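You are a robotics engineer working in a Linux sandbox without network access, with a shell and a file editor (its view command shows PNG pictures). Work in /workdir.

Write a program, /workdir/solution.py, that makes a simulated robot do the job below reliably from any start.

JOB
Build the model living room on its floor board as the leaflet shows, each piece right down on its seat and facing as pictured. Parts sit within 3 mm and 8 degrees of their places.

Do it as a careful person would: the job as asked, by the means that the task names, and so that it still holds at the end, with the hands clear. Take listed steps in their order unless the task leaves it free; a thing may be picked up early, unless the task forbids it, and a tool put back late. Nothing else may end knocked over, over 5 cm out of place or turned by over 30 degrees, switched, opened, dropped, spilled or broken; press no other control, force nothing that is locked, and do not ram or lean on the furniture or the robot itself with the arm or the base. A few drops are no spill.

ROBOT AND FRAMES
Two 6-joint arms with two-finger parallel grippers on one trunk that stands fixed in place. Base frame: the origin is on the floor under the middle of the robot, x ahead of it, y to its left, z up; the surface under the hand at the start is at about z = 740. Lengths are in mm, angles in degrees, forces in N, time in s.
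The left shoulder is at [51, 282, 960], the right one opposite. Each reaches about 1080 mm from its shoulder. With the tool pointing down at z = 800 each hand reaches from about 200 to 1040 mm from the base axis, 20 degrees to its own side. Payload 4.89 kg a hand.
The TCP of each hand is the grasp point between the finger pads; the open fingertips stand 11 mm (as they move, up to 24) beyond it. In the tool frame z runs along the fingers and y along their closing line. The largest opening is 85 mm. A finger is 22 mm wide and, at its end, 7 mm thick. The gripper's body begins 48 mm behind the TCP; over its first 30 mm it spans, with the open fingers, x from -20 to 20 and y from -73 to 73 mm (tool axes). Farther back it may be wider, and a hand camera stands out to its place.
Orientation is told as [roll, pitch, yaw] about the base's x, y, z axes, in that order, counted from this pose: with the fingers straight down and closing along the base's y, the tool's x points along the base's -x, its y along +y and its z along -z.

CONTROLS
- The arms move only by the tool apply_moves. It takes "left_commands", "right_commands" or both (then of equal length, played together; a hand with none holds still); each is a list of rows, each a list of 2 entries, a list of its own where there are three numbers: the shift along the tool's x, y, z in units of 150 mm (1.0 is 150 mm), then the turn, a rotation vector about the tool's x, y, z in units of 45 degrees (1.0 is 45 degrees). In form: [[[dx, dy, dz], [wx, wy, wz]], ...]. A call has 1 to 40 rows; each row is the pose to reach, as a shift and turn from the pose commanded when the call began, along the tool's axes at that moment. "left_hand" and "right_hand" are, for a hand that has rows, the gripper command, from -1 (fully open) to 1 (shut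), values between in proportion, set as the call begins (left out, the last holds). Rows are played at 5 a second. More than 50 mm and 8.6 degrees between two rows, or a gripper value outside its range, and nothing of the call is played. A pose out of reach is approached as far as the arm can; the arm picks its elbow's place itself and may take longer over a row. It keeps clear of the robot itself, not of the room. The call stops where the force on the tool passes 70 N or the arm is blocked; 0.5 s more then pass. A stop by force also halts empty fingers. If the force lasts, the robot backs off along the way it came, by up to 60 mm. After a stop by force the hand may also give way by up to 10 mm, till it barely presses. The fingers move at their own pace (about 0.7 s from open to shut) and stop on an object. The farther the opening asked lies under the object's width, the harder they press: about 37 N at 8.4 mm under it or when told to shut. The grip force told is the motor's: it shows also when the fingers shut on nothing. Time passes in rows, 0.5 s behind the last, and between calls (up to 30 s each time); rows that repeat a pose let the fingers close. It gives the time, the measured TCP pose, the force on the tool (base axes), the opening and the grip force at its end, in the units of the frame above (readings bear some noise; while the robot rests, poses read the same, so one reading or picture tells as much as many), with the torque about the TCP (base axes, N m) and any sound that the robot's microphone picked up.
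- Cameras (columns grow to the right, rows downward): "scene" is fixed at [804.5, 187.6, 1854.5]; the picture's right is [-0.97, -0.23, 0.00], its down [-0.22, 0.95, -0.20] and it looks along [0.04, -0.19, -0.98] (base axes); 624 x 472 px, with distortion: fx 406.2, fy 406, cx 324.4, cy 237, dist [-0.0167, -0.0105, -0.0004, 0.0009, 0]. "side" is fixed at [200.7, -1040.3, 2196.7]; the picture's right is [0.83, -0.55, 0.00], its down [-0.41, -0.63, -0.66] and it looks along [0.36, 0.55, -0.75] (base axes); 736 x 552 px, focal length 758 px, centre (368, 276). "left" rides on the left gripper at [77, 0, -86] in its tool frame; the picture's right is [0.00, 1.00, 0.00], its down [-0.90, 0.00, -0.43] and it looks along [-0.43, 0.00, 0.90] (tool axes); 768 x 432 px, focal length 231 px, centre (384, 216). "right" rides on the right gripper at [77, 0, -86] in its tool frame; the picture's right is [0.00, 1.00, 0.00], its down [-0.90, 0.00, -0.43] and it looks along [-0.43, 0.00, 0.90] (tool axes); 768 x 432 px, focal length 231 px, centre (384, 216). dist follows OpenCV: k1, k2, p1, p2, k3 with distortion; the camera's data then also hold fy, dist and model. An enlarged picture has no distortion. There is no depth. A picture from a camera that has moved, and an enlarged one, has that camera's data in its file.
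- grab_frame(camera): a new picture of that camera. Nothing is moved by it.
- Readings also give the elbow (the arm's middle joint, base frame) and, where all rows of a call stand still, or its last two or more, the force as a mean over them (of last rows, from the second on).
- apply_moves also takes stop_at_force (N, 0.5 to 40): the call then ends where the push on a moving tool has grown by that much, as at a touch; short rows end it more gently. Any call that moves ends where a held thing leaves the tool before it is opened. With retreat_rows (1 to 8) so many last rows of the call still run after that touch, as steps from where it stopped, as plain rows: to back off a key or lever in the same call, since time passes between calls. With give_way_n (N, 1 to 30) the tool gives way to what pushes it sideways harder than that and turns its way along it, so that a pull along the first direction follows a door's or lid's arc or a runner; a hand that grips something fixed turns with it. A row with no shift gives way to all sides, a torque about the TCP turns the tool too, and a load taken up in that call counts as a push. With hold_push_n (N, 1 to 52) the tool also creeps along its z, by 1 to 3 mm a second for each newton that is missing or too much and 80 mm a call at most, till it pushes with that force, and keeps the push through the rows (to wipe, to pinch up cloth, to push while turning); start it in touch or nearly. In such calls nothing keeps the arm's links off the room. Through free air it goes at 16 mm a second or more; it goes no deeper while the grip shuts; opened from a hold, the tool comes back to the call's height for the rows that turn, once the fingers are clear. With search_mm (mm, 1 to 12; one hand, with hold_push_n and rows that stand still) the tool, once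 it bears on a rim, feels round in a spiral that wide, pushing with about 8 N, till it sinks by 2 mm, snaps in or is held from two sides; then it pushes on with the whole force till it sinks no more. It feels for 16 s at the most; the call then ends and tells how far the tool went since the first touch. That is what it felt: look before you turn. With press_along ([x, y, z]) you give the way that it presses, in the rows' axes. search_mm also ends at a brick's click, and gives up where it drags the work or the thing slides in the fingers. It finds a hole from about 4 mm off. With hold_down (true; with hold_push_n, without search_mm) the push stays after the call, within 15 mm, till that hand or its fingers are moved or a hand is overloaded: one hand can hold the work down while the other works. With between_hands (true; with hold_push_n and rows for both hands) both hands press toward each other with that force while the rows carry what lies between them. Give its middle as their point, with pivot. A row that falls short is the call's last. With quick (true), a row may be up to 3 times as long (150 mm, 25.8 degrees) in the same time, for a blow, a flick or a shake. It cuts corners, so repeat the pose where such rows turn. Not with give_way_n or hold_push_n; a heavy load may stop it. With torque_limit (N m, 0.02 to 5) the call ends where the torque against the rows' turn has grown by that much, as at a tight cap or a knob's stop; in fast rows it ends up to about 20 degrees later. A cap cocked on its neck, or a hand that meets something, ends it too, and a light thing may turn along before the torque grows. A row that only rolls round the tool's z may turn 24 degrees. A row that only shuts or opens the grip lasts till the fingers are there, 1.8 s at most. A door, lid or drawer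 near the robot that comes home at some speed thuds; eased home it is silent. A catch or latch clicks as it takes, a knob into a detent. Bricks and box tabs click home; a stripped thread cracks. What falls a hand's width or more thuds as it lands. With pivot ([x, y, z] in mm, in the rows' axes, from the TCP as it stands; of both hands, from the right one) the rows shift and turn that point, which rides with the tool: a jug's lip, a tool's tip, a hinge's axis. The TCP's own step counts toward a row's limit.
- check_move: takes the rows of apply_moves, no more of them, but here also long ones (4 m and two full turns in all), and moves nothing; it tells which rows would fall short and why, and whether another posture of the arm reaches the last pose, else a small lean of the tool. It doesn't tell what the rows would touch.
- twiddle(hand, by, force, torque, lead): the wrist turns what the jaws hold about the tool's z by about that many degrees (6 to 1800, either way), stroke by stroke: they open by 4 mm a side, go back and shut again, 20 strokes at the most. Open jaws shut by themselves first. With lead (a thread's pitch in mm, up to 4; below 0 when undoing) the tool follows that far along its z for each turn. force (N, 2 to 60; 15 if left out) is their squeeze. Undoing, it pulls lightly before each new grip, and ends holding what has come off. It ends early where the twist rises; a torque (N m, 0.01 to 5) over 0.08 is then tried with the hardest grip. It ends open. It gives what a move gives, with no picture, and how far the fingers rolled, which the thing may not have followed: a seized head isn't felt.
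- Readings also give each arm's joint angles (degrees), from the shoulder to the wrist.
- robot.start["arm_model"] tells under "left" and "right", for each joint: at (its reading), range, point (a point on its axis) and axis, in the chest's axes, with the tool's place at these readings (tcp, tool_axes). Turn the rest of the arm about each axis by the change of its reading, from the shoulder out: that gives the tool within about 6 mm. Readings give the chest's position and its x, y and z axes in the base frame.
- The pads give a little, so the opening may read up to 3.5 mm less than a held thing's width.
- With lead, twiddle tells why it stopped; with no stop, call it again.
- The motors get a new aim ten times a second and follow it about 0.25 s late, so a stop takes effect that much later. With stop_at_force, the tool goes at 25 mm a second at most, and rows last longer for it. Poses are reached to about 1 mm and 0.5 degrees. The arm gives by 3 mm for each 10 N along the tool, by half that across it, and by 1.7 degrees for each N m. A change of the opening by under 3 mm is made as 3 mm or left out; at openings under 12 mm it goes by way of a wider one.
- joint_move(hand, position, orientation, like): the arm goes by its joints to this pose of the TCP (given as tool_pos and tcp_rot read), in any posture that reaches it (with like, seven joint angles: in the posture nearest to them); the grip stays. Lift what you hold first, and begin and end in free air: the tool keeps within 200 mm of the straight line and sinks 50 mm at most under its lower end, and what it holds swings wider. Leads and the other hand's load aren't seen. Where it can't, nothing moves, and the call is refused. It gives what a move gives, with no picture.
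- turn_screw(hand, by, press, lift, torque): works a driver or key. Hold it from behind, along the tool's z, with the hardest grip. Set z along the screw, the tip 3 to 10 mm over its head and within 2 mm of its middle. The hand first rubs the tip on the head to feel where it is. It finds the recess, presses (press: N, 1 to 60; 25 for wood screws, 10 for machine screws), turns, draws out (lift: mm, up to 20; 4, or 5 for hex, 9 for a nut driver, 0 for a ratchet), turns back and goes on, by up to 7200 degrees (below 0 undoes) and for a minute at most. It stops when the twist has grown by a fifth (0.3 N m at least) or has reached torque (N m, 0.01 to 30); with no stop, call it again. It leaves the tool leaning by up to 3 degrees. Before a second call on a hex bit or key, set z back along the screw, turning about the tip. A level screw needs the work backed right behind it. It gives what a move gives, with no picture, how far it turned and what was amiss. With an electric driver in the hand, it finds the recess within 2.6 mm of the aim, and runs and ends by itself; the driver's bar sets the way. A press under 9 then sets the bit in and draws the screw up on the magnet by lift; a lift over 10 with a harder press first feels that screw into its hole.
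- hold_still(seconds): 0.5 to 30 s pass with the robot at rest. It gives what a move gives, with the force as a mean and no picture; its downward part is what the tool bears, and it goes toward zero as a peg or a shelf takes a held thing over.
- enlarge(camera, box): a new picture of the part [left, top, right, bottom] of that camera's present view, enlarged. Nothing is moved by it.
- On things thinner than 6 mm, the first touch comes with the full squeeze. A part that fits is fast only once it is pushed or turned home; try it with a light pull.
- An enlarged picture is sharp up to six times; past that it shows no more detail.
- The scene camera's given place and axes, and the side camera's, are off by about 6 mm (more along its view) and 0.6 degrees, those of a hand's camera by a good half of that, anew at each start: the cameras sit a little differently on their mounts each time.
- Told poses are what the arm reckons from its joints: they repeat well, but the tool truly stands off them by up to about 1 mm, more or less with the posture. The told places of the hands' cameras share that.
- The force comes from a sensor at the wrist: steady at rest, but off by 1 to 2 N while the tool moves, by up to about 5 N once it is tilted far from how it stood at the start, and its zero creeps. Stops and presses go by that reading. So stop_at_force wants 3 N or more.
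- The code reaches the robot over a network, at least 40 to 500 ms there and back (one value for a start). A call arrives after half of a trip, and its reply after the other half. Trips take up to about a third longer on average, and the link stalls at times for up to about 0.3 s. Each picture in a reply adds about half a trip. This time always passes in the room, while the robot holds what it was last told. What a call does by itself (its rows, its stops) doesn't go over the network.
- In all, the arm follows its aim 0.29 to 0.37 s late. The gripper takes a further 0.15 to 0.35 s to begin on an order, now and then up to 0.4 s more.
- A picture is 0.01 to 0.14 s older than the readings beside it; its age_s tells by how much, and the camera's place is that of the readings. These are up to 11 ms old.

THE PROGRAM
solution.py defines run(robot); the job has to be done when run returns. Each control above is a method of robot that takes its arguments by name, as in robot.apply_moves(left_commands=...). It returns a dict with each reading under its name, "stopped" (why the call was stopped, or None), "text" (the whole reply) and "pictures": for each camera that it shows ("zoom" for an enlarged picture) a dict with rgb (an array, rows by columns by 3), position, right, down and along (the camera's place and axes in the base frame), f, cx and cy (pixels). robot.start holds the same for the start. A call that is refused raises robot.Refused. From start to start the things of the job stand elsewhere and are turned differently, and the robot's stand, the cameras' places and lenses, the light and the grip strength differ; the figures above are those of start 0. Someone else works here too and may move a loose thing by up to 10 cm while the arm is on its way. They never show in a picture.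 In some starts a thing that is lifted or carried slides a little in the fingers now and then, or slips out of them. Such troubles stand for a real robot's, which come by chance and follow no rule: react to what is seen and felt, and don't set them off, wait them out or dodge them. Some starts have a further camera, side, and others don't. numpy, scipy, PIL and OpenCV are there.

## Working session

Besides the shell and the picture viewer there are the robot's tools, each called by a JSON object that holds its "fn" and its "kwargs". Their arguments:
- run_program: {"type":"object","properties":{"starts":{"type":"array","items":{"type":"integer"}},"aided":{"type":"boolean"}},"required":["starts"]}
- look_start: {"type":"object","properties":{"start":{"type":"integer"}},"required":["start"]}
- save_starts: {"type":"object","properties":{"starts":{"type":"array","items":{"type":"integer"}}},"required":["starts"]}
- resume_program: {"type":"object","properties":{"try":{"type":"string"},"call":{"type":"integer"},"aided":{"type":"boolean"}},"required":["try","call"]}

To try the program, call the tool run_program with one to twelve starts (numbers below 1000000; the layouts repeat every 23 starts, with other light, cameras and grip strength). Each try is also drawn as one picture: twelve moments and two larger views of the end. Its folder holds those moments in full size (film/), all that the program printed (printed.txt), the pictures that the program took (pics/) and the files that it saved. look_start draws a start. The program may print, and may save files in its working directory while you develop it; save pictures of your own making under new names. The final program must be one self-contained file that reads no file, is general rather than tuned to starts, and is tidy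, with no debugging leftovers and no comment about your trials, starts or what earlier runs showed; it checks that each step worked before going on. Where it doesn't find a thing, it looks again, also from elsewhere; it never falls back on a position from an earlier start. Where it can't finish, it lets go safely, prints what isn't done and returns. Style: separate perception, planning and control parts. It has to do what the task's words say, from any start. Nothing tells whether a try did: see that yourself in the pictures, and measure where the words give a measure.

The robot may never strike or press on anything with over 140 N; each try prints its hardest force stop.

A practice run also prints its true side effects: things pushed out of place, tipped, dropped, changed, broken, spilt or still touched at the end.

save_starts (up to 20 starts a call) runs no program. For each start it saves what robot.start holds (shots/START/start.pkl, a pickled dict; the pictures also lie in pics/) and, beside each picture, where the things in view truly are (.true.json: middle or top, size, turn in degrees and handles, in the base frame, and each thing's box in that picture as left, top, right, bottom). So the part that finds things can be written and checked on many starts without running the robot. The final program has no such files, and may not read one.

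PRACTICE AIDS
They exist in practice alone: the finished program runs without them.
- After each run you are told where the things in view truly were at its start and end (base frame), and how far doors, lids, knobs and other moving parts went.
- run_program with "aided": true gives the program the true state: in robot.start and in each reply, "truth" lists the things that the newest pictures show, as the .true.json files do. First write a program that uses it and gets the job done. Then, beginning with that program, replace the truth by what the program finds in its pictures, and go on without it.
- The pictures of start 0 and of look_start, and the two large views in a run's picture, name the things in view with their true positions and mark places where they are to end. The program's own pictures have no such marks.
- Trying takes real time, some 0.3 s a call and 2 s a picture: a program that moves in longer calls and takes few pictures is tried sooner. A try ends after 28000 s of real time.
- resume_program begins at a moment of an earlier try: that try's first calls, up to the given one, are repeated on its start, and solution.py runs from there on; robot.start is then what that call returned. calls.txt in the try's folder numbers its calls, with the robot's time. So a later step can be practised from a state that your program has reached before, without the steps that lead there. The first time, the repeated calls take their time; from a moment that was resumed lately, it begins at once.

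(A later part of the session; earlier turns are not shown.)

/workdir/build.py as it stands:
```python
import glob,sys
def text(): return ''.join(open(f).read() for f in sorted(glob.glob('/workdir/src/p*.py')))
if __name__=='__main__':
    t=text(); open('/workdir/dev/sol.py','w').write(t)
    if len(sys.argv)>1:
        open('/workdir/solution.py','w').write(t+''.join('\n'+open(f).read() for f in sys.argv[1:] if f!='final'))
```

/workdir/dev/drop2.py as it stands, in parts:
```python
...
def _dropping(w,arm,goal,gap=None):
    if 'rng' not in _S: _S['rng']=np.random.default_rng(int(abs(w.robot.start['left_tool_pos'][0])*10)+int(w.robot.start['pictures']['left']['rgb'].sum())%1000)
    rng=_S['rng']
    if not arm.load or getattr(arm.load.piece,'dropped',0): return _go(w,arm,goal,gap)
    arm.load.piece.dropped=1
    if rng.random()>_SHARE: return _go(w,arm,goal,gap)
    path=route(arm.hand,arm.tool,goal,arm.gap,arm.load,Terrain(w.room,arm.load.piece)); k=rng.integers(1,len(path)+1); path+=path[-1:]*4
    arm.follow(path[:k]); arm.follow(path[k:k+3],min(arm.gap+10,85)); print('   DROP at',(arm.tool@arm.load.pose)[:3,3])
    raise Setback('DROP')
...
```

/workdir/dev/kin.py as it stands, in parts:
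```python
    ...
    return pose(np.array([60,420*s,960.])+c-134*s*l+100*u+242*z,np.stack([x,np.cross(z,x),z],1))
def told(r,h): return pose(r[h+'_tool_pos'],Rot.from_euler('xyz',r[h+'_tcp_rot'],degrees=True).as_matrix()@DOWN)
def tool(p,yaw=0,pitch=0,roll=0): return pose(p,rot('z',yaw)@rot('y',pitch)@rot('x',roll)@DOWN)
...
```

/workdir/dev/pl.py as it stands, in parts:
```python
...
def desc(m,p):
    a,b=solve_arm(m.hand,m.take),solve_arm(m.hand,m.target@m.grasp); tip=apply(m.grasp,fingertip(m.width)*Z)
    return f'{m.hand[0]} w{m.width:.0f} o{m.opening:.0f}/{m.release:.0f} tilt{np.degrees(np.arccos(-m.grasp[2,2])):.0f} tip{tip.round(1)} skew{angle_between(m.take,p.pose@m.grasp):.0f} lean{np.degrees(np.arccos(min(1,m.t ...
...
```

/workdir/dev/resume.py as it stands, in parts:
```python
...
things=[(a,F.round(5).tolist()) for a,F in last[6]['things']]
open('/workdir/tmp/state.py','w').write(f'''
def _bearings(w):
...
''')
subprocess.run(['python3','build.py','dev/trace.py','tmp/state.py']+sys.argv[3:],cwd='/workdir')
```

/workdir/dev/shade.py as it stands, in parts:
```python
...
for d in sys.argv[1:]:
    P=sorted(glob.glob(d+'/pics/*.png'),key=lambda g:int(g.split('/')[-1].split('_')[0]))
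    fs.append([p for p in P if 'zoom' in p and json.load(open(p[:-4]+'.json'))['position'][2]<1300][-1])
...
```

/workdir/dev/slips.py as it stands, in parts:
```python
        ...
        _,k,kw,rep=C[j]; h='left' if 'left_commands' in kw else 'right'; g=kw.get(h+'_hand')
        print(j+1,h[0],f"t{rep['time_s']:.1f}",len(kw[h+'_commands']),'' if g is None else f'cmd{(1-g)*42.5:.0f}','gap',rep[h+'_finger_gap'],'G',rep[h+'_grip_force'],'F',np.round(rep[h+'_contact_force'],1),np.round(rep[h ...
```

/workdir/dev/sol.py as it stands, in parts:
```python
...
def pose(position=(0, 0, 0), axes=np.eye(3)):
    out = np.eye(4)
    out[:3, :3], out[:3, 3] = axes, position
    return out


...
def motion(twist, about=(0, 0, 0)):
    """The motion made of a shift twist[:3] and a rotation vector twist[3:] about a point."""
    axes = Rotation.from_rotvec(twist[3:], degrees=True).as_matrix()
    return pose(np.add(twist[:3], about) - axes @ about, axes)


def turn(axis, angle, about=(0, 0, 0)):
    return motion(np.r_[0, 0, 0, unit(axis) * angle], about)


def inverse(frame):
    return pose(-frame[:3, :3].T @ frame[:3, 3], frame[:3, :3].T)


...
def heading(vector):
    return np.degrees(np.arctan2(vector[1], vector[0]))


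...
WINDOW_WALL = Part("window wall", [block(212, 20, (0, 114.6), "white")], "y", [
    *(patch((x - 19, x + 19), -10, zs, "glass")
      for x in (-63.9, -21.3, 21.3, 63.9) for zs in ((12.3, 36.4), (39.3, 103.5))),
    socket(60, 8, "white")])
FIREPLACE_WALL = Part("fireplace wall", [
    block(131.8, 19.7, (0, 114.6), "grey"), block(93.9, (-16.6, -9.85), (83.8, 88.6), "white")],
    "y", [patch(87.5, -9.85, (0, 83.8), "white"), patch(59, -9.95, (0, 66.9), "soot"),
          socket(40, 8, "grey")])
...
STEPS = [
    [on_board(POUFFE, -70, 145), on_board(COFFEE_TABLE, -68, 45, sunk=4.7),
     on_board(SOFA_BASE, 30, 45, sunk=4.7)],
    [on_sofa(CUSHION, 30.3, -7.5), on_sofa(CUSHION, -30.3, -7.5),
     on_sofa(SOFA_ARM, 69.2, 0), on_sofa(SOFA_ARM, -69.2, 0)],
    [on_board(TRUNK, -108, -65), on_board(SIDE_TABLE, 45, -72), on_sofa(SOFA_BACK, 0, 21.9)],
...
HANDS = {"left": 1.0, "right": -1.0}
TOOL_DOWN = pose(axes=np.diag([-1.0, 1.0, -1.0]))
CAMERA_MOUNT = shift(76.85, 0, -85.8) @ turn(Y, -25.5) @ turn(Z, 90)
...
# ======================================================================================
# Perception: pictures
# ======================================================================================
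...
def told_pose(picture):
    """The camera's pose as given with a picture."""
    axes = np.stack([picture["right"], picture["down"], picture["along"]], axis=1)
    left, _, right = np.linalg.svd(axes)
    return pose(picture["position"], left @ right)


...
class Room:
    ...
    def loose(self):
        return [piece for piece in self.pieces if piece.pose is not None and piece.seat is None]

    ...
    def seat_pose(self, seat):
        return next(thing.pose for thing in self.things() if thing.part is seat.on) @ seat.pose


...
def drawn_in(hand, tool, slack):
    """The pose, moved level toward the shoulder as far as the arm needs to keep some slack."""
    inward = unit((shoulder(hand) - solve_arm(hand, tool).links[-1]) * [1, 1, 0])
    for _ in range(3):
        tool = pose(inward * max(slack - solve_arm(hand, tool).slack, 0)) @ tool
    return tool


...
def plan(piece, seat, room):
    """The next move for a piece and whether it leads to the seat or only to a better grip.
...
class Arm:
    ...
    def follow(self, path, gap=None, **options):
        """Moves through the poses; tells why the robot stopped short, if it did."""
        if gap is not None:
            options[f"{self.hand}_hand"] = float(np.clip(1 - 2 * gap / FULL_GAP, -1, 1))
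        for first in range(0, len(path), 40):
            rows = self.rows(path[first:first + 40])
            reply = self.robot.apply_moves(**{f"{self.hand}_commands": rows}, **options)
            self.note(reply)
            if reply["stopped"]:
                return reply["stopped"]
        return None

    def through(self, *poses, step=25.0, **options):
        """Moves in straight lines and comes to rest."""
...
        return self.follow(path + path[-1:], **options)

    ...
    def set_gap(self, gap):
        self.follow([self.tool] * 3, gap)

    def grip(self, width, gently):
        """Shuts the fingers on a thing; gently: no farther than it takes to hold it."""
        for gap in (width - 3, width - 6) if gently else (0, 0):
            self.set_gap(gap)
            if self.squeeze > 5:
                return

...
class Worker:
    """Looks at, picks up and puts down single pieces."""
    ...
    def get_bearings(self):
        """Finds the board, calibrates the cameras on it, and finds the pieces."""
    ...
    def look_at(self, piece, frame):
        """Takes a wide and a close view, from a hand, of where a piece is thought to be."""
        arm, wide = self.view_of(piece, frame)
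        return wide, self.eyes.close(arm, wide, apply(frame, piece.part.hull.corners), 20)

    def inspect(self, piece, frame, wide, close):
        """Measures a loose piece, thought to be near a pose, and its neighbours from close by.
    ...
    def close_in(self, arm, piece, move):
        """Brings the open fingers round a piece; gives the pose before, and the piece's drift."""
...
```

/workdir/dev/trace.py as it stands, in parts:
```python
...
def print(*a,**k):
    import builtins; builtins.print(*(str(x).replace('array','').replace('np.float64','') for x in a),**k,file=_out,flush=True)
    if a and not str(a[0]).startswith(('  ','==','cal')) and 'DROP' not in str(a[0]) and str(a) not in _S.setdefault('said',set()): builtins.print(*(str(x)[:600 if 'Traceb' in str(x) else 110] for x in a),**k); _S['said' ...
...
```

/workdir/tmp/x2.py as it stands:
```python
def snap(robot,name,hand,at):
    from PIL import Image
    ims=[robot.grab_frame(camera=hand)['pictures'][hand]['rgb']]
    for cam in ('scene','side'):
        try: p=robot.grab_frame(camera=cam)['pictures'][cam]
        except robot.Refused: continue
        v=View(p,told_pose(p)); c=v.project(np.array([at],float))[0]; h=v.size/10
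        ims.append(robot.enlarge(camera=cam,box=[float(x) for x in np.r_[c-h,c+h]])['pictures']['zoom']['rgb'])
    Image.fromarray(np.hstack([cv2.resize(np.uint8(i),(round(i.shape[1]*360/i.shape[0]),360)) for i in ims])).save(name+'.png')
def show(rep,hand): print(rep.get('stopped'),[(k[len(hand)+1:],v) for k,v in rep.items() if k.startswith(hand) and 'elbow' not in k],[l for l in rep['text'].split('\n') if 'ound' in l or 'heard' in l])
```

View /workdir/runs/025_start2304/s0.png

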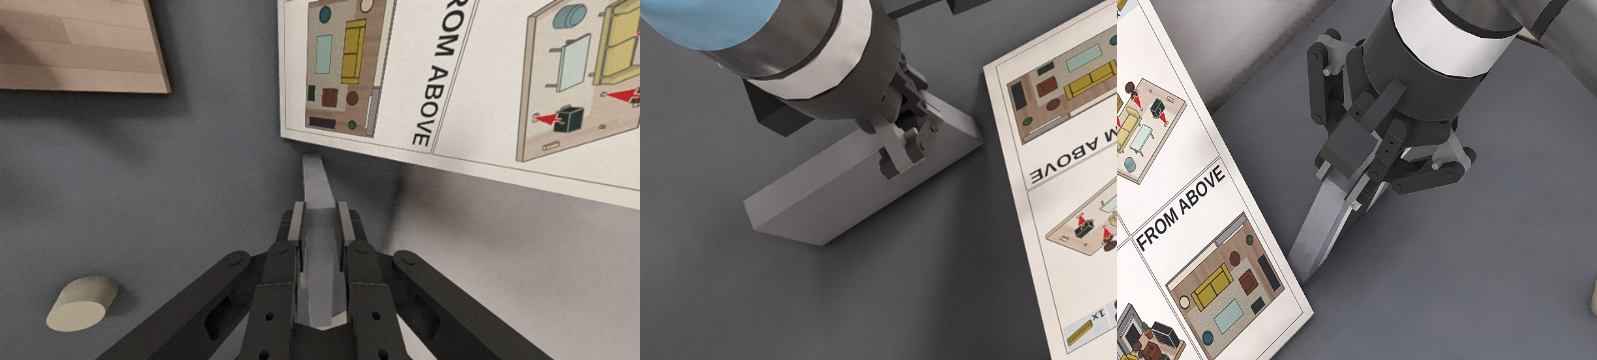

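```bash
cd /workdir/dev; cat > rp.py <<'EOF'
"""replays get_bearings of an untraced run from its pictures"""
from dv import *
import glob,json
class Replay:
    class Refused(Exception): pass
    def __init__(s,d):
        s.P=sorted(glob.glob(d+'/pics/*.png'),key=lambda g:int(g.split('/')[-1].split('_')[0]))
        first={p.split('_')[-1][:-4]:s.load(p) for p in s.P if '/000_' in p}; s.P=[p for p in s.P if '/000_' not in p]; s.i=0
        s.T={h:told_pose(first[h])@inverse(CAMERA_MOUNT) for h in HANDS}; s.gap={h:85.3 for h in HANDS}; s.start=dict(s.reply(),pictures=first)
    def load(s,p): return dict(json.load(open(p[:-4]+'.json')),rgb=np.array(Image.open(p).convert('RGB')))
    def seek(s,n): s.i=[int(p.split('/')[-1].split('_')[0]) for p in s.P].index(n)
    def reply(s):
        r={'stopped':None}
        for h,T in s.T.items(): r.update({h+'_tool_pos':T[:3,3],h+'_tcp_rot':Rotation.from_matrix((T@TOOL_DOWN)[:3,:3]).as_euler('xyz',degrees=True),h+'_finger_gap':s.gap[h],h+'_grip_force':0,h+'_contact_force':[0,0,0]})
        return r
    def apply_moves(s,**k):
        for h in HANDS:
            if h+'_commands' in k: a,b=k[h+'_commands'][-1]; s.T[h]=s.T[h]@motion(np.r_[np.multiply(a,150),np.multiply(b,45)])
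        return s.reply()
    def pic(s,name):
        p=s.P[s.i]; s.i+=1; assert name in p.split('/')[-1],(name,p); return {'pictures':{name:s.load(p)}}
    def grab_frame(s,camera): return s.pic(camera)
    def enlarge(s,camera,box): return s.pic('zoom')
def bearings(d):
    f='/workdir/tmp/br_'+d.split('/')[-1]+'.pkl'; rb=Replay(d); w=Worker(rb); T=[w.room.board,w.room.leaflet]+w.room.pieces
    if not os.path.exists(f): w.get_bearings(); pickle.dump(([t.pose for t in T],w.eyes.mount_error,w.eyes.arm_error),open(f,'wb'))
    P,w.eyes.mount_error,w.eyes.arm_error=pickle.load(open(f,'rb'))
    for t,F in zip(T,P): t.pose=F
    w.room.centre=w.room.board.pose[:3,3].copy(); return rb,w
def seat_up_to(r,k):
    for seat in sum(STEPS,[])[:k]:
        p=[p for p in r.loose() if p.part is seat.part][0]; p.pose,p.seat=r.seat_pose(seat),seat
def part_of(r,part): return [p for p in r.pieces if p.part is part][0]
EOF
python3 - <<'EOF'
from rp import *
from pl import desc
rb,w=bearings('/workdir/runs/023_start2304'); r=w.room; seat_up_to(r,14); part_of(r,WINDOW_WALL).pose=pose((775,285,r.table))@turn(Z,-90)
print(r.board.pose[:3,3],r.leaflet.pose[:3,3],w.eyes.arm_error)
p=part_of(r,FIREPLACE_WALL); rb.seek(510); w.inspect(p,p.pose,*w.look_at(p,p.pose)); print(p.pose[:3,3],heading(p.pose[:3,0]))
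m,fin=plan(p,r.seat_pose(STEPS[4][0]),r); print(desc(m,p),m.target[:3,3]); print(m.tipping[-1][0][:3,3])
arm=w.arms['right']; ready,nudge=w.close_in(arm,p,m); print(nudge[:3,3],(ready@CAMERA_MOUNT)[:3,3])
EOF
```

```text
[864.71 -76.21 740.84] [1082.71  -87.7   740.84] {'left': array([-0.48, -0.39,  0.29]), 'right': array([ 0.48,  0.39, -0.29])}
[1118.73 -383.46  740.84] -87.56412711173759
r w20 o49/31 tilt0 tip[-60.    0.   96.3] skew38 lean0 sl6/196 j6 86/76 c4.7 pull42 span31 n14 [ 774.71 -526.21  740.84]
[1062.3  -325.8   853.68]
[-0.32 -0.04  0.  ] [1029.11 -250.3   950.03]
```

```bash
cd /workdir/dev; cat >> rp.py <<'EOF'
def write_state(w,call):
    things=[(t.part.name,t.pose.round(5).tolist()) for t in w.room.things()]; cal=(w.eyes.mount_error,w.eyes.arm_error)
    src=open('/workdir/dev/resume.py').read(); src=src[src.index("open('/workdir/tmp/state.py'"):src.index('subprocess.run')]
    exec(src,dict(things=things,cal=cal,call=call,HANDS=HANDS))
EOF
python3 - <<'EOF'
from rp import *
rb,w=bearings('/workdir/runs/023_start2304'); r=w.room; seat_up_to(r,14); part_of(r,WINDOW_WALL).pose=pose((775,285,r.table))@turn(Z,-90)
p=part_of(r,FIREPLACE_WALL); rb.seek(510); w.inspect(p,p.pose,*w.look_at(p,p.pose)); write_state(w,466)
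EOF
cd ..; cp tmp/state.py tmp/state_2304.py; cat > tmp/x3.py <<'EOF'
def wall(w,name='fire'):
    t=[t for t in w.robot.grab_frame(camera='scene')['truth'] if name in t['name']]; return t and (t[0]['centre'],t[0].get('tilt'),t[0]['yaw'])
def experiment(w):
    r=w.room; p=[p for p in r.pieces if p.part is FIREPLACE_WALL][0]; m,fin=plan(p,r.seat_pose(STEPS[4][0]),r); arm=w.arms['right']
    def st(n,T): print('   ',n,(arm.tool-T)[:3,3],'F',arm.force,'gap',arm.gap,arm.squeeze,wall(w)); snap(w.robot,n,'right',(1100,-340,840))
    ready,nudge=w.close_in(arm,p,m); stages=[drawn_in(arm.hand,nudge@t,1) for t,_ in m.tipping]; st('a',stages[0])
    arm.set_gap(m.tipping[0][1]+5); st('b',stages[0])
    for k in range(0,len(stages),3): arm.through(*stages[k:k+3],step=4,stop_at_force=20); st(f'c{k}',stages[k:k+3][-1])
    arm.grip(m.width,False); st('d',stages[-1])
EOF
python3 build.py dev/trace.py tmp/state_2304.py tmp/x2.py tmp/x3.py
```

```text
(no output)
```

{"fn": "resume_program", "kwargs": {"try": "023_start2304", "call": 466, "aided": true}}

```text
start 2304: the program ran to its end; ended at 951 s after 67 calls; force stops 0; side effects: model hearth is still touched; picture: runs/026_start2304/film.png
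truly, at the start (base frame, mm): model window wall middle [1027.0, 179.0, 797.0], turned -90.0 degrees; model fireplace wall middle [1115.0, -383.0, 797.0], turned -88.0 degrees; model sofa base middle [657.0, 212.0, 759.0], turned -116.0 degrees; model sofa arm middle [925.0, 352.0, 753.0], turned -62.0 degrees; model seat cushion middle [855.0, 212.0, 746.0], turned -83.0 degrees; model sofa arm middle [778.0, 302.0, 753.0], turned -76.0 degrees; model seat cushion middle [923.0, 184.0, 746.0], turned -91.0 degrees; model sofa back middle [970.0, 205.0, 761.0], turned -92.0 degrees; model coffee table middle [643.0, -227.0, 760.0], turned -126.0 degrees; model sideboard middle [979.0, -356.0, 775.0], turned -84.0 degrees; model armchair middle [641.0, -482.0, 766.0], turned -99.0 degrees; model trunk middle [942.0, -501.0, 755.0], turned -87.0 degrees; model pouffe middle [847.0, -317.0, 755.0], turned -102.0 degrees; model side table middle [819.0, -396.0, 762.0], turned -63.0 degrees; model tree middle [729.0, -444.0, 772.0], turned -129.0 degrees; model lamp stand middle [924.0, -313.0, 788.0], turned -92.0 degrees
truly, at the end (base frame, mm): model window wall middle [775.0, 285.0, 797.0], turned -90.0 degrees; model fireplace wall middle [1090.0, -384.0, 795.0], turned -88.0 degrees; model sofa base middle [895.0, -30.0, 774.0], turned -90.0 degrees; model sofa arm middle [895.0, 39.0, 801.0], turned -90.0 degrees; model seat cushion middle [888.0, -60.0, 794.0], turned -90.0 degrees; model sofa arm middle [896.0, -99.0, 801.0], turned -90.0 degrees; model seat cushion middle [888.0, 1.0, 794.0], turned -90.0 degrees; model sofa back middle [917.0, -30.0, 809.0], turned -90.0 degrees; model coffee table middle [797.0, -30.0, 775.0], turned -90.0 degrees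; model sideboard middle [805.0, -232.0, 795.0], turned 180.0 degrees; model armchair middle [830.0, -150.0, 786.0], turned -180.0 degrees; model trunk middle [757.0, -140.0, 775.0], turned -90.0 degrees; model pouffe middle [795.0, 70.0, 775.0], turned -102.0 degrees; model side table middle [910.0, -147.0, 782.0], turned -63.0 degrees; model tree middle [920.0, -225.0, 792.0], turned -130.0 degrees; model lamp stand middle [920.0, 78.0, 808.0], turned -91.0 degrees
Giving up: experiment over
Not in place: fireplace wall, window wall, lamp shade.
end calls 533 pics 56 t 948.6 real 109 cpu 12
```

```bash
cd /workdir; cut -c1-170 runs/026_start2304/trace.txt
```

```text
   plan [1118.7 -383.5] VIA [ 774.7 -526.2] r w20 o49/31 tilt0 tip[-60.0   0.0  96.3] skew38 lean0 sl6/196 c4.7
   near p8 fireplace wall q0.88 sh0.79 [-0.2 -0.2 -0.1]
    a [-0.8  0.1 -0.3] F [ 0.6 -0.3  0.1] gap 49.2 0.0 ([1115.0, -383.0, 797.0], 0, -88.0)
    b [-0.8  0.1 -0.1] F [ 0.6 -0.5  0.0] gap 36.5 0.1 ([1115.0, -383.0, 797.0], 0, -88.0)
    c0 [0.6 0.4 0.1] F [ 1.3 -0.5  0.2] gap 36.5 0.1 ([1114.0, -383.0, 798.0], 1, -88.0)
    c3 [-0.2 -0.3  0.1] F [ 1.2 -0.5 -0.4] gap 36.5 0.1 ([1108.0, -383.0, 798.0], 7, -87.0)
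    c6 [ 0.5 -0.2  0.1] F [ 0.6 -0.7  0.0] gap 36.5 0.2 ([1095.0, -384.0, 796.0], 20, -88.0)
    c9 [-0.7  0.8  0.5] F [ 0.9 -0.4  0.5] gap 36.5 0.3 ([1089.0, -384.0, 794.0], 27, -88.0)
    c12 [ 0.6 -0.3 -0.6] F [ 1.1 -0.4  0.6] gap 36.5 0.3 ([1086.0, -384.0, 793.0], 31, -88.0)
    d [ 0.6 -0.3 -0.3] F [ 1.0 -0.5  0.9] gap 20.0 43.8 ([1090.0, -384.0, 795.0], 27, -88.0)
Giving up: experiment over
Not in place: fireplace wall, window wall, lamp shade.
end calls 533 pics 56 t 948.6 real 109 cpu 12
```

```bash
cd /workdir && ls && md5sum tmp/solution_023.py && wc -l src/* && grep -n "def astride" -A75 src/p5_planning.py
```

```text
build.py
dev
ed.py
mont.py
pics
runs
shots
solution.py
src
start0
tmp
util.py
e29e8deb8196832e176a9ce4dc52d691  tmp/solution_023.py
   199 src/p1_geometry.py
   280 src/p2_kit.py
   113 src/p3_robot.py
   548 src/p4a_view.py
   320 src/p4b_room.py
   652 src/p5_planning.py
   484 src/p6_control.py
   117 src/p7_job.py
  2713 total
357:def astride(grasp, width, depth, skew):
358-    """A grasp of a slab's top, skewed with both fingertips over the edge, and the span it takes."""
359-    side, sin, cos = np.sign(skew), abs(np.sin(np.radians(skew))), np.cos(np.radians(skew))
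360-    deep = max(depth, (8 + width * sin) / cos)
361-    span = width * cos + deep * sin
362-    skewed = shift(z=deep - depth) @ turn(X, skew, (0, side * width / 2, fingertip(width)))
363-    return grasp @ skewed @ shift(y=side * (width - span) / 2), span
364-
365-
366-def tipping_stages(hand, piece, grasp, width, terrain):
367-    """The (tool pose, span)s by which the fingers draw a slab's top in till they lie flat on it."""
368-    tool = piece.pose @ grasp
369-    side = np.sign(tool[:3, 1] @ (shoulder(hand) - tool[:3, 3]))
370-    depth = piece.part.size[2] - grasp[2, 3] + fingertip(width)
371-    near_edge = apply(tool, (0, side * width / 2, grasp[2, 3]))
372-    skewed, spans = zip(*(astride(grasp, width, depth, side * skew) for skew in range(0, 46, 2)))
373-    stages = []
374-    for lean in range(0, 31, 2):
375-        slab = turn(tool[:3, 0], side * lean, near_edge) @ piece.pose
376-        reached = np.flatnonzero(in_reach(solve_arm(hand, slab @ np.array(skewed)), 4))
377-        if not len(reached) or terrain.headroom(slab, piece.part.cloud, 3) < -1:
378-            break
379-        stages.append((slab @ skewed[reached[0]], spans[reached[0]]))
380-        if reached[0] == 0:
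381-            return stages
382-    return []
383-
384-
385-def tipping_move(piece, target, terrain):
386-    """A move for a slab that stands out of reach: the fingers come aslant and tip it into reach."""
387-    hand, part, start = nearer_hand(piece.middle), piece.part, piece.pose
388-    poses, widths, centres, costs = grasps_for(piece)
389-    plumb = np.flatnonzero(((start @ poses)[:, 2, 2] < -0.999) & (widths < 35))
390-    releases, snug = elbow_room(hand, target @ poses[plumb], widths[plumb], terrain, True)
391-    costs = (costs[plumb] + np.linalg.norm((centres[plumb] - part.balance)[:, :2], axis=1) / 60
392-             + posture_costs(hand, target @ poses[plumb]) + snug
393-             + (solve_arm(hand, start @ poses[plumb]).slack / 90) ** 2)
394-    for cost, k, release in sorted(zip(costs, plumb, releases)):
395-        stages = (np.isfinite(cost) and fits_hand(part, poses[k], widths[k])
396-                  and tipping_stages(hand, piece, poses[k], widths[k], terrain))
397-        if stages:
398-            take, span = stages[0]
399-            opening, tight = elbow_room(hand, take[None], np.array([span]), terrain, False)
400-            if np.isfinite(tight) and fits_hand(part, inverse(start) @ take, span, 1.5):
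401-                return Move(hand, poses[k], widths[k], take, opening[0], target, release, cost,
402-                            stages)
403-    return None
404-
405-
406-def free_spots(piece, room, terrain):
407-    """Places on the table, in easy reach and best first, with room to put a piece down."""
408-    spots = room.ground(30, piece.part.radius + 40)
409-    reach = from_shoulders(spots).min(axis=0)
410-    spots = spots[(reach > 560) & (reach < 830)]
411-    frames = np.array([pose(spot) for spot in spots * [1, 1, 0] + room.table * Z])
412-    radius = np.hypot(*piece.part.size[:2]) / 2 if upright(piece.pose) else piece.part.radius
413-    roomy = sum(terrain.headroom(frames, [0 * Z], round(radius) + margin) > -1
414-                for margin in (70, 45, 25))
415-    costs, chosen = np.linalg.norm(spots - piece.middle, axis=1) - 110 * roomy, []
416-    for k in np.argsort(costs):
417-        if roomy[k] and all(np.linalg.norm(spots[k] - other) > 150 for other in chosen):
418-            chosen.append(spots[k])
419-    return chosen[:6]
420-
421-
422-def landing(hand, load, room):
423-    """A pose on the table, upright if may be, where the hand can put its load down, or None."""
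424-    piece, terrain = load.piece, Terrain(room, load.piece)
425-    for rest, spot in itertools.product(piece.part.rests(), free_spots(piece, room, terrain)):
426-        targets = np.array([pose(spot) @ turn(Z, angle) @ rest for angle in range(0, 360, 20)])
427-        tools = targets @ inverse(load.pose)
428-        costs = posture_costs(hand, tools) + elbow_room(
429-            hand, shift(z=3) @ tools, np.full(len(tools), load.width), terrain, True)[1]
430-        if np.isfinite(costs.min()):
431-            return targets[costs.argmin()]
432-    return None
```

```bash
cd /workdir && cat src/p6_control.py
```

```text
# ======================================================================================
# Control
# ======================================================================================

# How high over its seat a piece that is home may seem to stop, when lowered and when pressed.
HOME_WITHIN, PRESSED_WITHIN = 2.4, 1.6
SEARCHES = 3


class Setback(Exception):
    """A step didn't go as planned."""


class Unseen(Setback):
    """A piece doesn't show where it was thought to be."""


class Arm:
    """One arm: its readings, what it holds, and its moves."""

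    def __init__(self, robot, hand):
        self.robot, self.hand = robot, hand
        self.bias, self.load = np.zeros(6), None
        self.home = shift(420, 480 * HANDS[hand], 1050) @ TOOL_DOWN
        self.note(robot.start)

    def note(self, reply):
        def reading(name):
            return reply[f"{self.hand}_{name}"]

        axes = Rotation.from_euler("xyz", reading("tcp_rot"), degrees=True).as_matrix()
        self.told = pose(reading("tool_pos"), axes) @ TOOL_DOWN
        self.gap, self.squeeze = reading("finger_gap"), reading("grip_force")
        self.force = np.array(reading("contact_force"))

    def stands_at(self, tool):
        """Takes note of where the tool really is at the present readings."""
        self.bias = np.r_[(tool - self.told)[:3, 3], turn_between(self.told, tool)]

    @property
    def tool(self):
        return motion(self.bias, self.told[:3, 3]) @ self.told

    def rows(self, path):
        return [[(step[:3, 3] / 150).tolist(), (turn_between(np.eye(4), step) / 45).tolist()]
                for step in inverse(self.tool) @ np.array(path)]

    def follow(self, path, gap=None, **options):
        """Moves through the poses; tells why the robot stopped short, if it did."""
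        if gap is not None:
            options[f"{self.hand}_hand"] = float(np.clip(1 - 2 * gap / FULL_GAP, -1, 1))
        for first in range(0, len(path), 40):
            rows = self.rows(path[first:first + 40])
            reply = self.robot.apply_moves(**{f"{self.hand}_commands": rows}, **options)
            self.note(reply)
            if reply["stopped"]:
                return reply["stopped"]
        return None

    def through(self, *poses, step=25.0, **options):
        """Moves in straight lines and comes to rest."""
        stretches = itertools.pairwise([self.tool, *poses])
        path = [row for start, end in stretches for row in line(start, end, step, 5)]
        return self.follow(path + path[-1:], **options)

    def reach(self, *poses, **options):
        """Like through, for a way on which nothing should stop the arm."""
        stopped = self.through(*poses, **options)
        if stopped:
            raise Setback(stopped)

    def press_down(self, path, force, **options):
        """Like follow, bearing down all the while."""
        down = -Z @ self.tool[:3, :3]
        return self.follow(path, hold_push_n=force, press_along=down.tolist(), **options)

    def set_gap(self, gap):
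        self.follow([self.tool] * 3, gap)

    def grip(self, width, gently):
        """Shuts the fingers on a thing; gently: no farther than it takes to hold it."""
        for gap in (width - 3, width - 6) if gently else (0, 0):
            self.set_gap(gap)
            if self.squeeze > 5:
                return

    @property
    def empty(self):
        return self.gap < 1.5 or self.squeeze < 1.5

    def over(self, target, height):
        """The tool pose that holds the load at a height over its target."""
        return shift(z=height) @ target @ inverse(self.load.pose)

    def height_over(self, target):
        if self.empty:
            raise Setback("it has slipped out of the fingers")
        return (self.tool @ self.load.pose - target)[2, 3]


class Worker:
    """Looks at, picks up and puts down single pieces."""

    def __init__(self, robot):
        self.robot, self.room = robot, Room()
        self.eyes = Eyes(robot, self.room)
        self.arms = {hand: Arm(robot, hand) for hand in HANDS}

    # ---- Getting about

    def go(self, arm, goal, gap=None):
        if distance(arm.tool, goal) < 6 and angle_between(arm.tool, goal) < 4:
            return arm.reach(goal, gap=gap)
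        terrain = Terrain(self.room, arm.load and arm.load.piece)
        path = route(arm.hand, arm.tool, goal, arm.gap if gap is None else gap, arm.load, terrain)
        if path is None:
            raise Setback("there is no clear way")
        stopped = arm.follow(path + path[-1:], gap)
        if stopped:
            raise Setback(stopped)

    def use(self, hand):
        """Parks every arm but the given one, and gives that."""
        for arm in self.arms.values():
            if arm.hand != hand and distance(arm.tool, arm.home) > 20:
                self.go(arm, arm.home, FULL_GAP)
        return self.arms.get(hand)

    def back_off(self, arm, distance=45.0):
        """Draws the empty hand back along its fingers and on till it is in the open."""
        arm.through(stand_off(arm.hand, arm.tool, arm.gap, Terrain(self.room), distance))

    # ---- Looking

    def overviews(self):
        """A view of the whole table from each fixed camera, with the arms out of the way."""
        for camera in ("scene", "side"):
            if camera in self.eyes.lenses:
                self.use(None)
                yield camera, self.eyes.overview(camera)

    def further_views(self):
        """Views for what the first overview doesn't show: from the side, then from the hands."""
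        if "side" in self.eyes.lenses:
            self.use(None)
            yield self.eyes.align("side", self.eyes.overview("side"))
        for (hand, side), aside, azimuth in itertools.product(HANDS.items(), (330, 60), (0, 50)):
            arm = self.use(hand)
            target = self.room.board.middle + side * aside * Y
            self.go(arm, aimed(target, -side * azimuth, 30, 0, 420), FULL_GAP)
            yield self.eyes.wide(arm)

    def board_shots(self):
        """Three (hand, view, fit)s of the board from each hand, or none if it doesn't show."""
        room, shots = self.room, []
        for hand, side in HANDS.items():
            arm = self.use(hand)
            for azimuth, lean, spin in ((0, 22, 0), (85, 38, 20), (10, 28, 165)):
                self.go(arm, aimed(room.board.middle + (-20, 30, 0), -side * azimuth, lean,
                                   -side * spin, 290, 8), FULL_GAP)
                view = self.eyes.middling(arm)
                fit = fit_board(room, view, 27)
                if fit.support > 0.5:
                    shots.append((hand, view, fit))
            if sum(shot[0] == hand for shot in shots) < 2:
                return []
        return shots

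    def get_bearings(self):
        """Finds the board, calibrates the cameras on it, and finds the pieces."""
        room = self.room
        for camera, view in itertools.chain(self.overviews(), self.overviews()):
            room.board.pose = find_board(room, view)
            if room.board.pose is not None:
                room.leaflet.pose = find_leaflet(room, view)
                shots = self.board_shots()
                if shots:
                    self.eyes.calibrate(shots)
                    room.centre = room.board.pose[:3, 3]
                    room.leaflet.pose = find_leaflet(room, self.eyes.align(camera, view))
                    return self.track_down(view)
                room.board.pose = None
        raise Setback("the floor board isn't to be seen")

    def survey(self):
        """Checks all pieces from above and looks for those that aren't where they were."""
        view = next(self.overviews())[1]
        follow_board(self.room, view, 120)
        recheck(self.room, view, self.room.pieces)
        self.track_down(view)

    def track_down(self, first_view):
        """Searches one view after another for the lost pieces: upright, and then fallen."""
        room, views = self.room, itertools.chain([first_view], self.further_views())
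        sought = [piece for piece in room.lost() if piece.searches < SEARCHES]
        for piece in sought:
            piece.searches += 1
        while sought and (view := next(views, None)):
            ground = room.ground(3)
            ground = ground[view.contains(ground)]
            for piece in sought:
                if piece.last_pose is None:
                    sightings = search(piece.part, [np.eye(4)], view, ground, room.blinds())
                    self.follow_up(piece, sightings)
            for piece in sought:
                if piece.pose is None:
                    leads = search(piece.part, piece.part.rests(), view, ground, room.blinds())[:3]
                    if piece.last_pose is not None and view is first_view:
                        leads.append(Sighting(room.sunk(piece.part, piece.last_pose), LIKELY, 1))
                    self.examine(piece, sorted(leads, key=lambda lead: -lead.quality))
            sought = [piece for piece in sought if piece.pose is None]

    def follow_up(self, piece, sightings):
        """Takes a sure sighting as it is, and has a close look at doubtful ones."""
        for sighting in sightings[:3]:
            if sighting.quality > SURE:
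                piece.pose = sighting.pose
                return
            with contextlib.suppress(Unseen):
                self.inspect(piece, sighting.pose, *self.look_at(piece, sighting.pose))
                return

    def examine(self, piece, leads):
        """Looks from several sides at the places where a piece may lie anyhow, till it is found."""
        room, part, visited = self.room, piece.part, []
        for lead, *_ in leads:
            middle, space = lead @ pose(part.middle), room.space_around(part, lead)
            if piece.pose is None and all(distance(middle, other) > 40 for other in visited):
                visited.append(middle)
                with contextlib.suppress(Unseen):
                    views = []
                    for _ in range(3):
                        views.append(self.view_of(piece, lead, views)[1])
                    found = find_tumbled(part, lead, space, views, room.blinds())
                    if found.quality > 0.8 * LIKELY:
                        frame = room.laid_level(part, found.pose)
                        self.inspect(piece, frame, *self.look_at(piece, frame))

    def view_of(self, piece, frame, earlier=()):
        """Takes a view, unlike earlier ones, of a piece's supposed place; gives arm and view."""
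        arm = self.use(nearer_hand(frame[:3, 3]))
        place = next(viewpoints(arm.hand, arm.tool, piece, frame, self.room, earlier), None)
        if place is None:
            raise Unseen("there is no place to see it from")
        self.go(arm, place, FULL_GAP)
        return arm, self.eyes.wide(arm)

    def look_at(self, piece, frame):
        """Takes a wide and a close view, from a hand, of where a piece is thought to be."""
        arm, wide = self.view_of(piece, frame)
        return wide, self.eyes.close(arm, wide, apply(frame, piece.part.hull.corners), 20)

    def inspect(self, piece, frame, wide, close):
        """Measures a loose piece, thought to be near a pose, and its neighbours from close by.

        Tells whether it shows which way round the piece is.
        """
        room, part = self.room, piece.part
        recheck(room, wide, [other for other in room.loose()
                             if other is not piece and distance(other.pose, frame) < 220])
        others = room.blinds(piece)
        sighting = find_near(part, frame, close, others)
        frame, clear = right_way_round(part, sighting.pose, [close], others)
        if frame is not sighting.pose:
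            sighting = find_near(part, room.laid_level(part, frame), close, others, [3])
        if sighting.quality < LIKELY or clashes(part, sighting.pose, others):
            piece.lose()
            raise Unseen("it isn't where it was")
        piece.pose = sighting.pose
        return clear

    def check_seated(self, piece, seat, wide, close):
        """Whether the views show a piece right down on its seat; if so, that is noted."""
        room, part = self.room, piece.part
        place = nearest_like(part, room.seat_pose(seat), piece.pose)
        if distance(piece.pose, place) > 8 or angle_between(piece.pose, place) > 15:
            return False
        correction = board_correction(room, wide)
        fit = refit(part, inverse(correction) @ place, close, (1, 1, 1.5, 1.5, 1.5, 2),
                    others=room.blinds(piece))
        found = correction @ fit.pose
        place = nearest_like(part, place, found)
        if fit.support > 0.6 and distance(found, place) < 2.2 and angle_between(found, place) < 5:
            piece.pose, piece.seat = place, seat
        return piece.seat is seat

    def measure_load(self, arm, exactly):
        """The held piece's pose as the hand's camera shows it; exactly: taken against the board."""
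        piece, others = arm.load.piece, self.room.blinds(arm.load.piece)
        wide = self.eyes.wide(arm)
        fit = find_held(piece.part, arm.tool @ arm.load.pose, arm.tool @ shift(z=10), wide, others)
        piece.pose = fit.pose
        if exactly:
            close = self.eyes.close(arm, wide, piece.corners, 6)
            fit = find_held(piece.part, fit.pose, arm.tool @ shift(z=10), close, others)
            piece.pose = fit.pose
        if fit.support < 0.45:
            raise Setback("it doesn't show between the fingers")
        arm.load = arm.load._replace(pose=inverse(arm.tool) @ fit.pose)
        if exactly:
            if self.room.over_board(piece.middle) and follow_board(self.room, wide, 24):
                raise Setback("the floor board has been moved")
            arm.stands_at(board_correction(self.room, wide) @ arm.tool)
        return arm.tool @ arm.load.pose

    # ---- Handling

    def close_in(self, arm, piece, move):
        """Brings the open fingers round a piece; gives the pose before, and the piece's drift."""
        room = self.room
        ready = stand_off(arm.hand, move.take, move.opening, Terrain(room), 30)
        self.go(arm, ready, move.opening)
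        close = self.eyes.close(arm, self.eyes.wide(arm), piece.corners, 12)
        sighting = find_near(piece.part, piece.pose, close, room.blinds(piece), (6, 24))
        drift = sighting.pose @ inverse(piece.pose)
        if (sighting.quality < 0.8 * LIKELY
                or np.linalg.norm(apply(drift, piece.middle) - piece.middle) > 4):
            if piece.attempts > 1:
                piece.failed_grasps.append(move.grasp)
            piece.lose()
            raise Setback("it has been moved")
        nudge = pose(apply(drift, move.take[:3, 3]) - move.take[:3, 3])
        if arm.through(*(drawn_in(arm.hand, nudge @ tool, 1) for tool in (ready, move.take)),
                       step=5, stop_at_force=5):
            self.give_up(arm, piece, move, ready, "the fingers met something on their way to it")
        return ready, nudge

    def give_up(self, arm, piece, move, ready, reason):
        """Draws the fingers back from a grasp that has failed."""
        arm.set_gap(move.opening)
        arm.through(ready)
        piece.failed_grasps.append(move.grasp)
        piece.lose()
        raise Setback(reason)

    def pick_up(self, arm, piece, move):
        ready, nudge = self.close_in(arm, piece, move)
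        stages, jammed = [drawn_in(arm.hand, nudge @ tool, 1) for tool, _ in move.tipping], False
        if stages:
            arm.set_gap(move.tipping[0][1] + 5)
            jammed = arm.through(*stages, step=4, stop_at_force=20)
        if not jammed:
            arm.grip(move.width, gently=piece.part in FRAIL)
        if jammed or arm.empty or not -5 < arm.gap - move.width < (9 if stages else 4):
            if stages:
                arm.set_gap(move.tipping[0][1] + 5)
                arm.through(stages[0], step=3, stop_at_force=15)
            self.give_up(arm, piece, move, ready, "the fingers didn't shut on it")
        arm.load, piece.seat = Load(piece, inverse(move.grasp), move.width), None
        arm.reach(drawn_in(arm.hand, shift(z=HOVER) @ arm.tool, 2), step=9)
        self.measure_load(arm, False)

    def line_up(self, arm, target):
        """Brings the load over its target till the pictures agree; gives the target as aimed at."""
        piece = arm.load.piece
        self.go(arm, gate(arm.hand, arm.over(target, 0), arm.gap, arm.load,
                          Terrain(self.room, piece)))
        for _ in range(4):
            held = self.measure_load(arm, True)
            aim = within_reach(arm.hand, arm.load, nearest_like(piece.part, target, held))
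            if aim is None:
                raise Setback("it can't be put down as it is held")
            hover = arm.over(aim, HOVER)
            if distance(hover, arm.tool) < 4 and angle_between(hover, arm.tool) < 3:
                break
            above = arm.over(aim, max(HOVER, (held - aim)[2, 3]))
            arm.reach(drawn_in(arm.hand, above, 1), hover, step=5, stop_at_force=6)
        return aim

    def lower(self, arm, target, force):
        """Lowers the load till it bears; tells how high over its target it stopped."""
        arm.through(arm.over(target, 12), arm.over(target, -8), step=2, stop_at_force=force)
        return arm.height_over(target)

    def feel_for_seat(self, arm, target):
        """Rubs the load round on what it bears on till it drops in; tells how high it ends."""
        arm.press_down([arm.tool] * 2, 16, search_mm=4)
        return arm.height_over(target)

    def let_go(self, arm, place, opening):
        arm.load.piece.pose, arm.load = place, None
        arm.set_gap(opening)
        self.back_off(arm)

    def set_down(self, arm, move):
        """Puts the load on the table, to take it anew."""
        target = self.line_up(arm, move.target)
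        self.lower(arm, target, 4)
        self.let_go(arm, nearest_like(arm.load.piece.part, move.target, target), move.release)

    def mount(self, arm, move, seat):
        """Puts the load on its seat and looks whether it sits there."""
        piece = arm.load.piece
        for _ in range(3):
            target = self.line_up(arm, move.target)
            if (self.lower(arm, target, 12) < HOME_WITHIN
                    or self.feel_for_seat(arm, target) < PRESSED_WITHIN):
                break
            arm.reach(drawn_in(arm.hand, shift(z=HOVER - 5) @ arm.tool, 1), step=6)
        else:
            piece.failed_grasps.append(move.grasp)
            raise Setback("it won't go down on its seat")
        self.let_go(arm, nearest_like(piece.part, self.room.seat_pose(seat), target), move.release)
        wide = self.eyes.wide(arm)
        return self.check_seated(piece, seat, wide, self.eyes.close(arm, wide, piece.corners, 10))

    def drag(self, piece, haul):
        """Slides a flat piece over the table under one hand's fingertips."""
        (hand, hold), = haul.holds.items()
        arm, tools = self.use(hand), [frame @ hold for frame in haul.path]
        self.go(arm, shift(z=30) @ tools[0], FULL_GAP)
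        arm.through(shift(z=-6) @ tools[0], step=3, stop_at_force=6)
        stopped = arm.press_down([arm.tool] * 2 + tools[1:], 10)
        piece.pose = level(piece.pose, arm.tool @ inverse(hold))
        self.back_off(arm, 10)
        self.back_off(arm, 25)
        if stopped:
            raise Setback(stopped)

    def both(self, holds, path, **options):
        """Moves both hands such that the frame in which they have these holds follows the path."""
        for first in range(0, len(path), 40):
            frames = np.array(path[first:first + 40])
            commands = {f"{hand}_commands": arm.rows(frames @ holds[hand])
                        for hand, arm in self.arms.items()}
            reply = self.robot.apply_moves(**commands, **options)
            for arm in self.arms.values():
                arm.note(reply)
            if reply["stopped"]:
                return reply["stopped"]
        return None

    def lift_by_the_ends(self, piece, haul):
        """Carries a piece that is pinched between the shut fingers of both hands."""
        start, apart = haul.path[0], parted(haul.holds, 10)
        for hand, arm in self.arms.items():
            self.go(arm, stand_off(hand, start @ apart[hand], 0, Terrain(self.room), 30), 0)
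            self.eyes.wide(arm)
            arm.reach(start @ apart[hand], step=5, stop_at_force=6)
        self.both(parted(haul.holds, -4), [start] * 2, stop_at_force=6)
        holds = {hand: inverse(start) @ arm.tool for hand, arm in self.arms.items()}
        stopped = self.both(holds, [start] * 2 + haul.path, hold_push_n=12, between_hands=True)
        piece.pose = self.arms["right"].tool @ inverse(holds["right"]) if stopped else haul.path[-1]
        holds = {hand: arm.tool for hand, arm in self.arms.items()}
        self.both(parted(holds, 10), [np.eye(4)] * 2, stop_at_force=30)
        for arm in self.arms.values():
            self.back_off(arm)
        if stopped:
            raise Setback(stopped)

    def put_aside(self, arm):
        """Sets the load down on the table by feel."""
        target = landing(arm.hand, arm.load, self.room)
        if target is None:
            raise Setback("there is no place to put it down")
        self.go(arm, drawn_in(arm.hand, arm.over(target, 45), 2))
        self.lower(arm, target, 4)
        self.let_go(arm, target, min(arm.load.width + 25, FULL_GAP))

    def recover(self):
        """Gets the hands empty and into the open after a setback."""
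        for arm in self.arms.values():
            if arm.load:
                arm.note(self.robot.hold_still(seconds=1))
            if arm.load and arm.empty:
                piece = arm.load.piece
                piece.pose, arm.load = arm.tool @ arm.load.pose, None
                piece.lose()
                arm.through(drawn_in(arm.hand, shift(z=40) @ arm.tool, 3), step=10)
            terrain = Terrain(self.room)
            if arm.load or not in_the_open(arm.hand, arm.tool, arm.gap, None, terrain, 30):
                arm.through(drawn_in(arm.hand, shift(z=40) @ arm.tool, 3), step=10)
            if arm.load:
                self.put_aside(arm)

    def free_hands(self):
        """The last resort: lowers what is still held onto whatever is under it, and lets go."""
        for arm in self.arms.values():
            if arm.load:
                lowest = shift(z=self.room.table - arm.tool[2, 3]) @ arm.tool
                arm.through(lowest, step=5, stop_at_force=4)
                self.let_go(arm, arm.tool @ arm.load.pose, min(arm.gap + 12, FULL_GAP))
```

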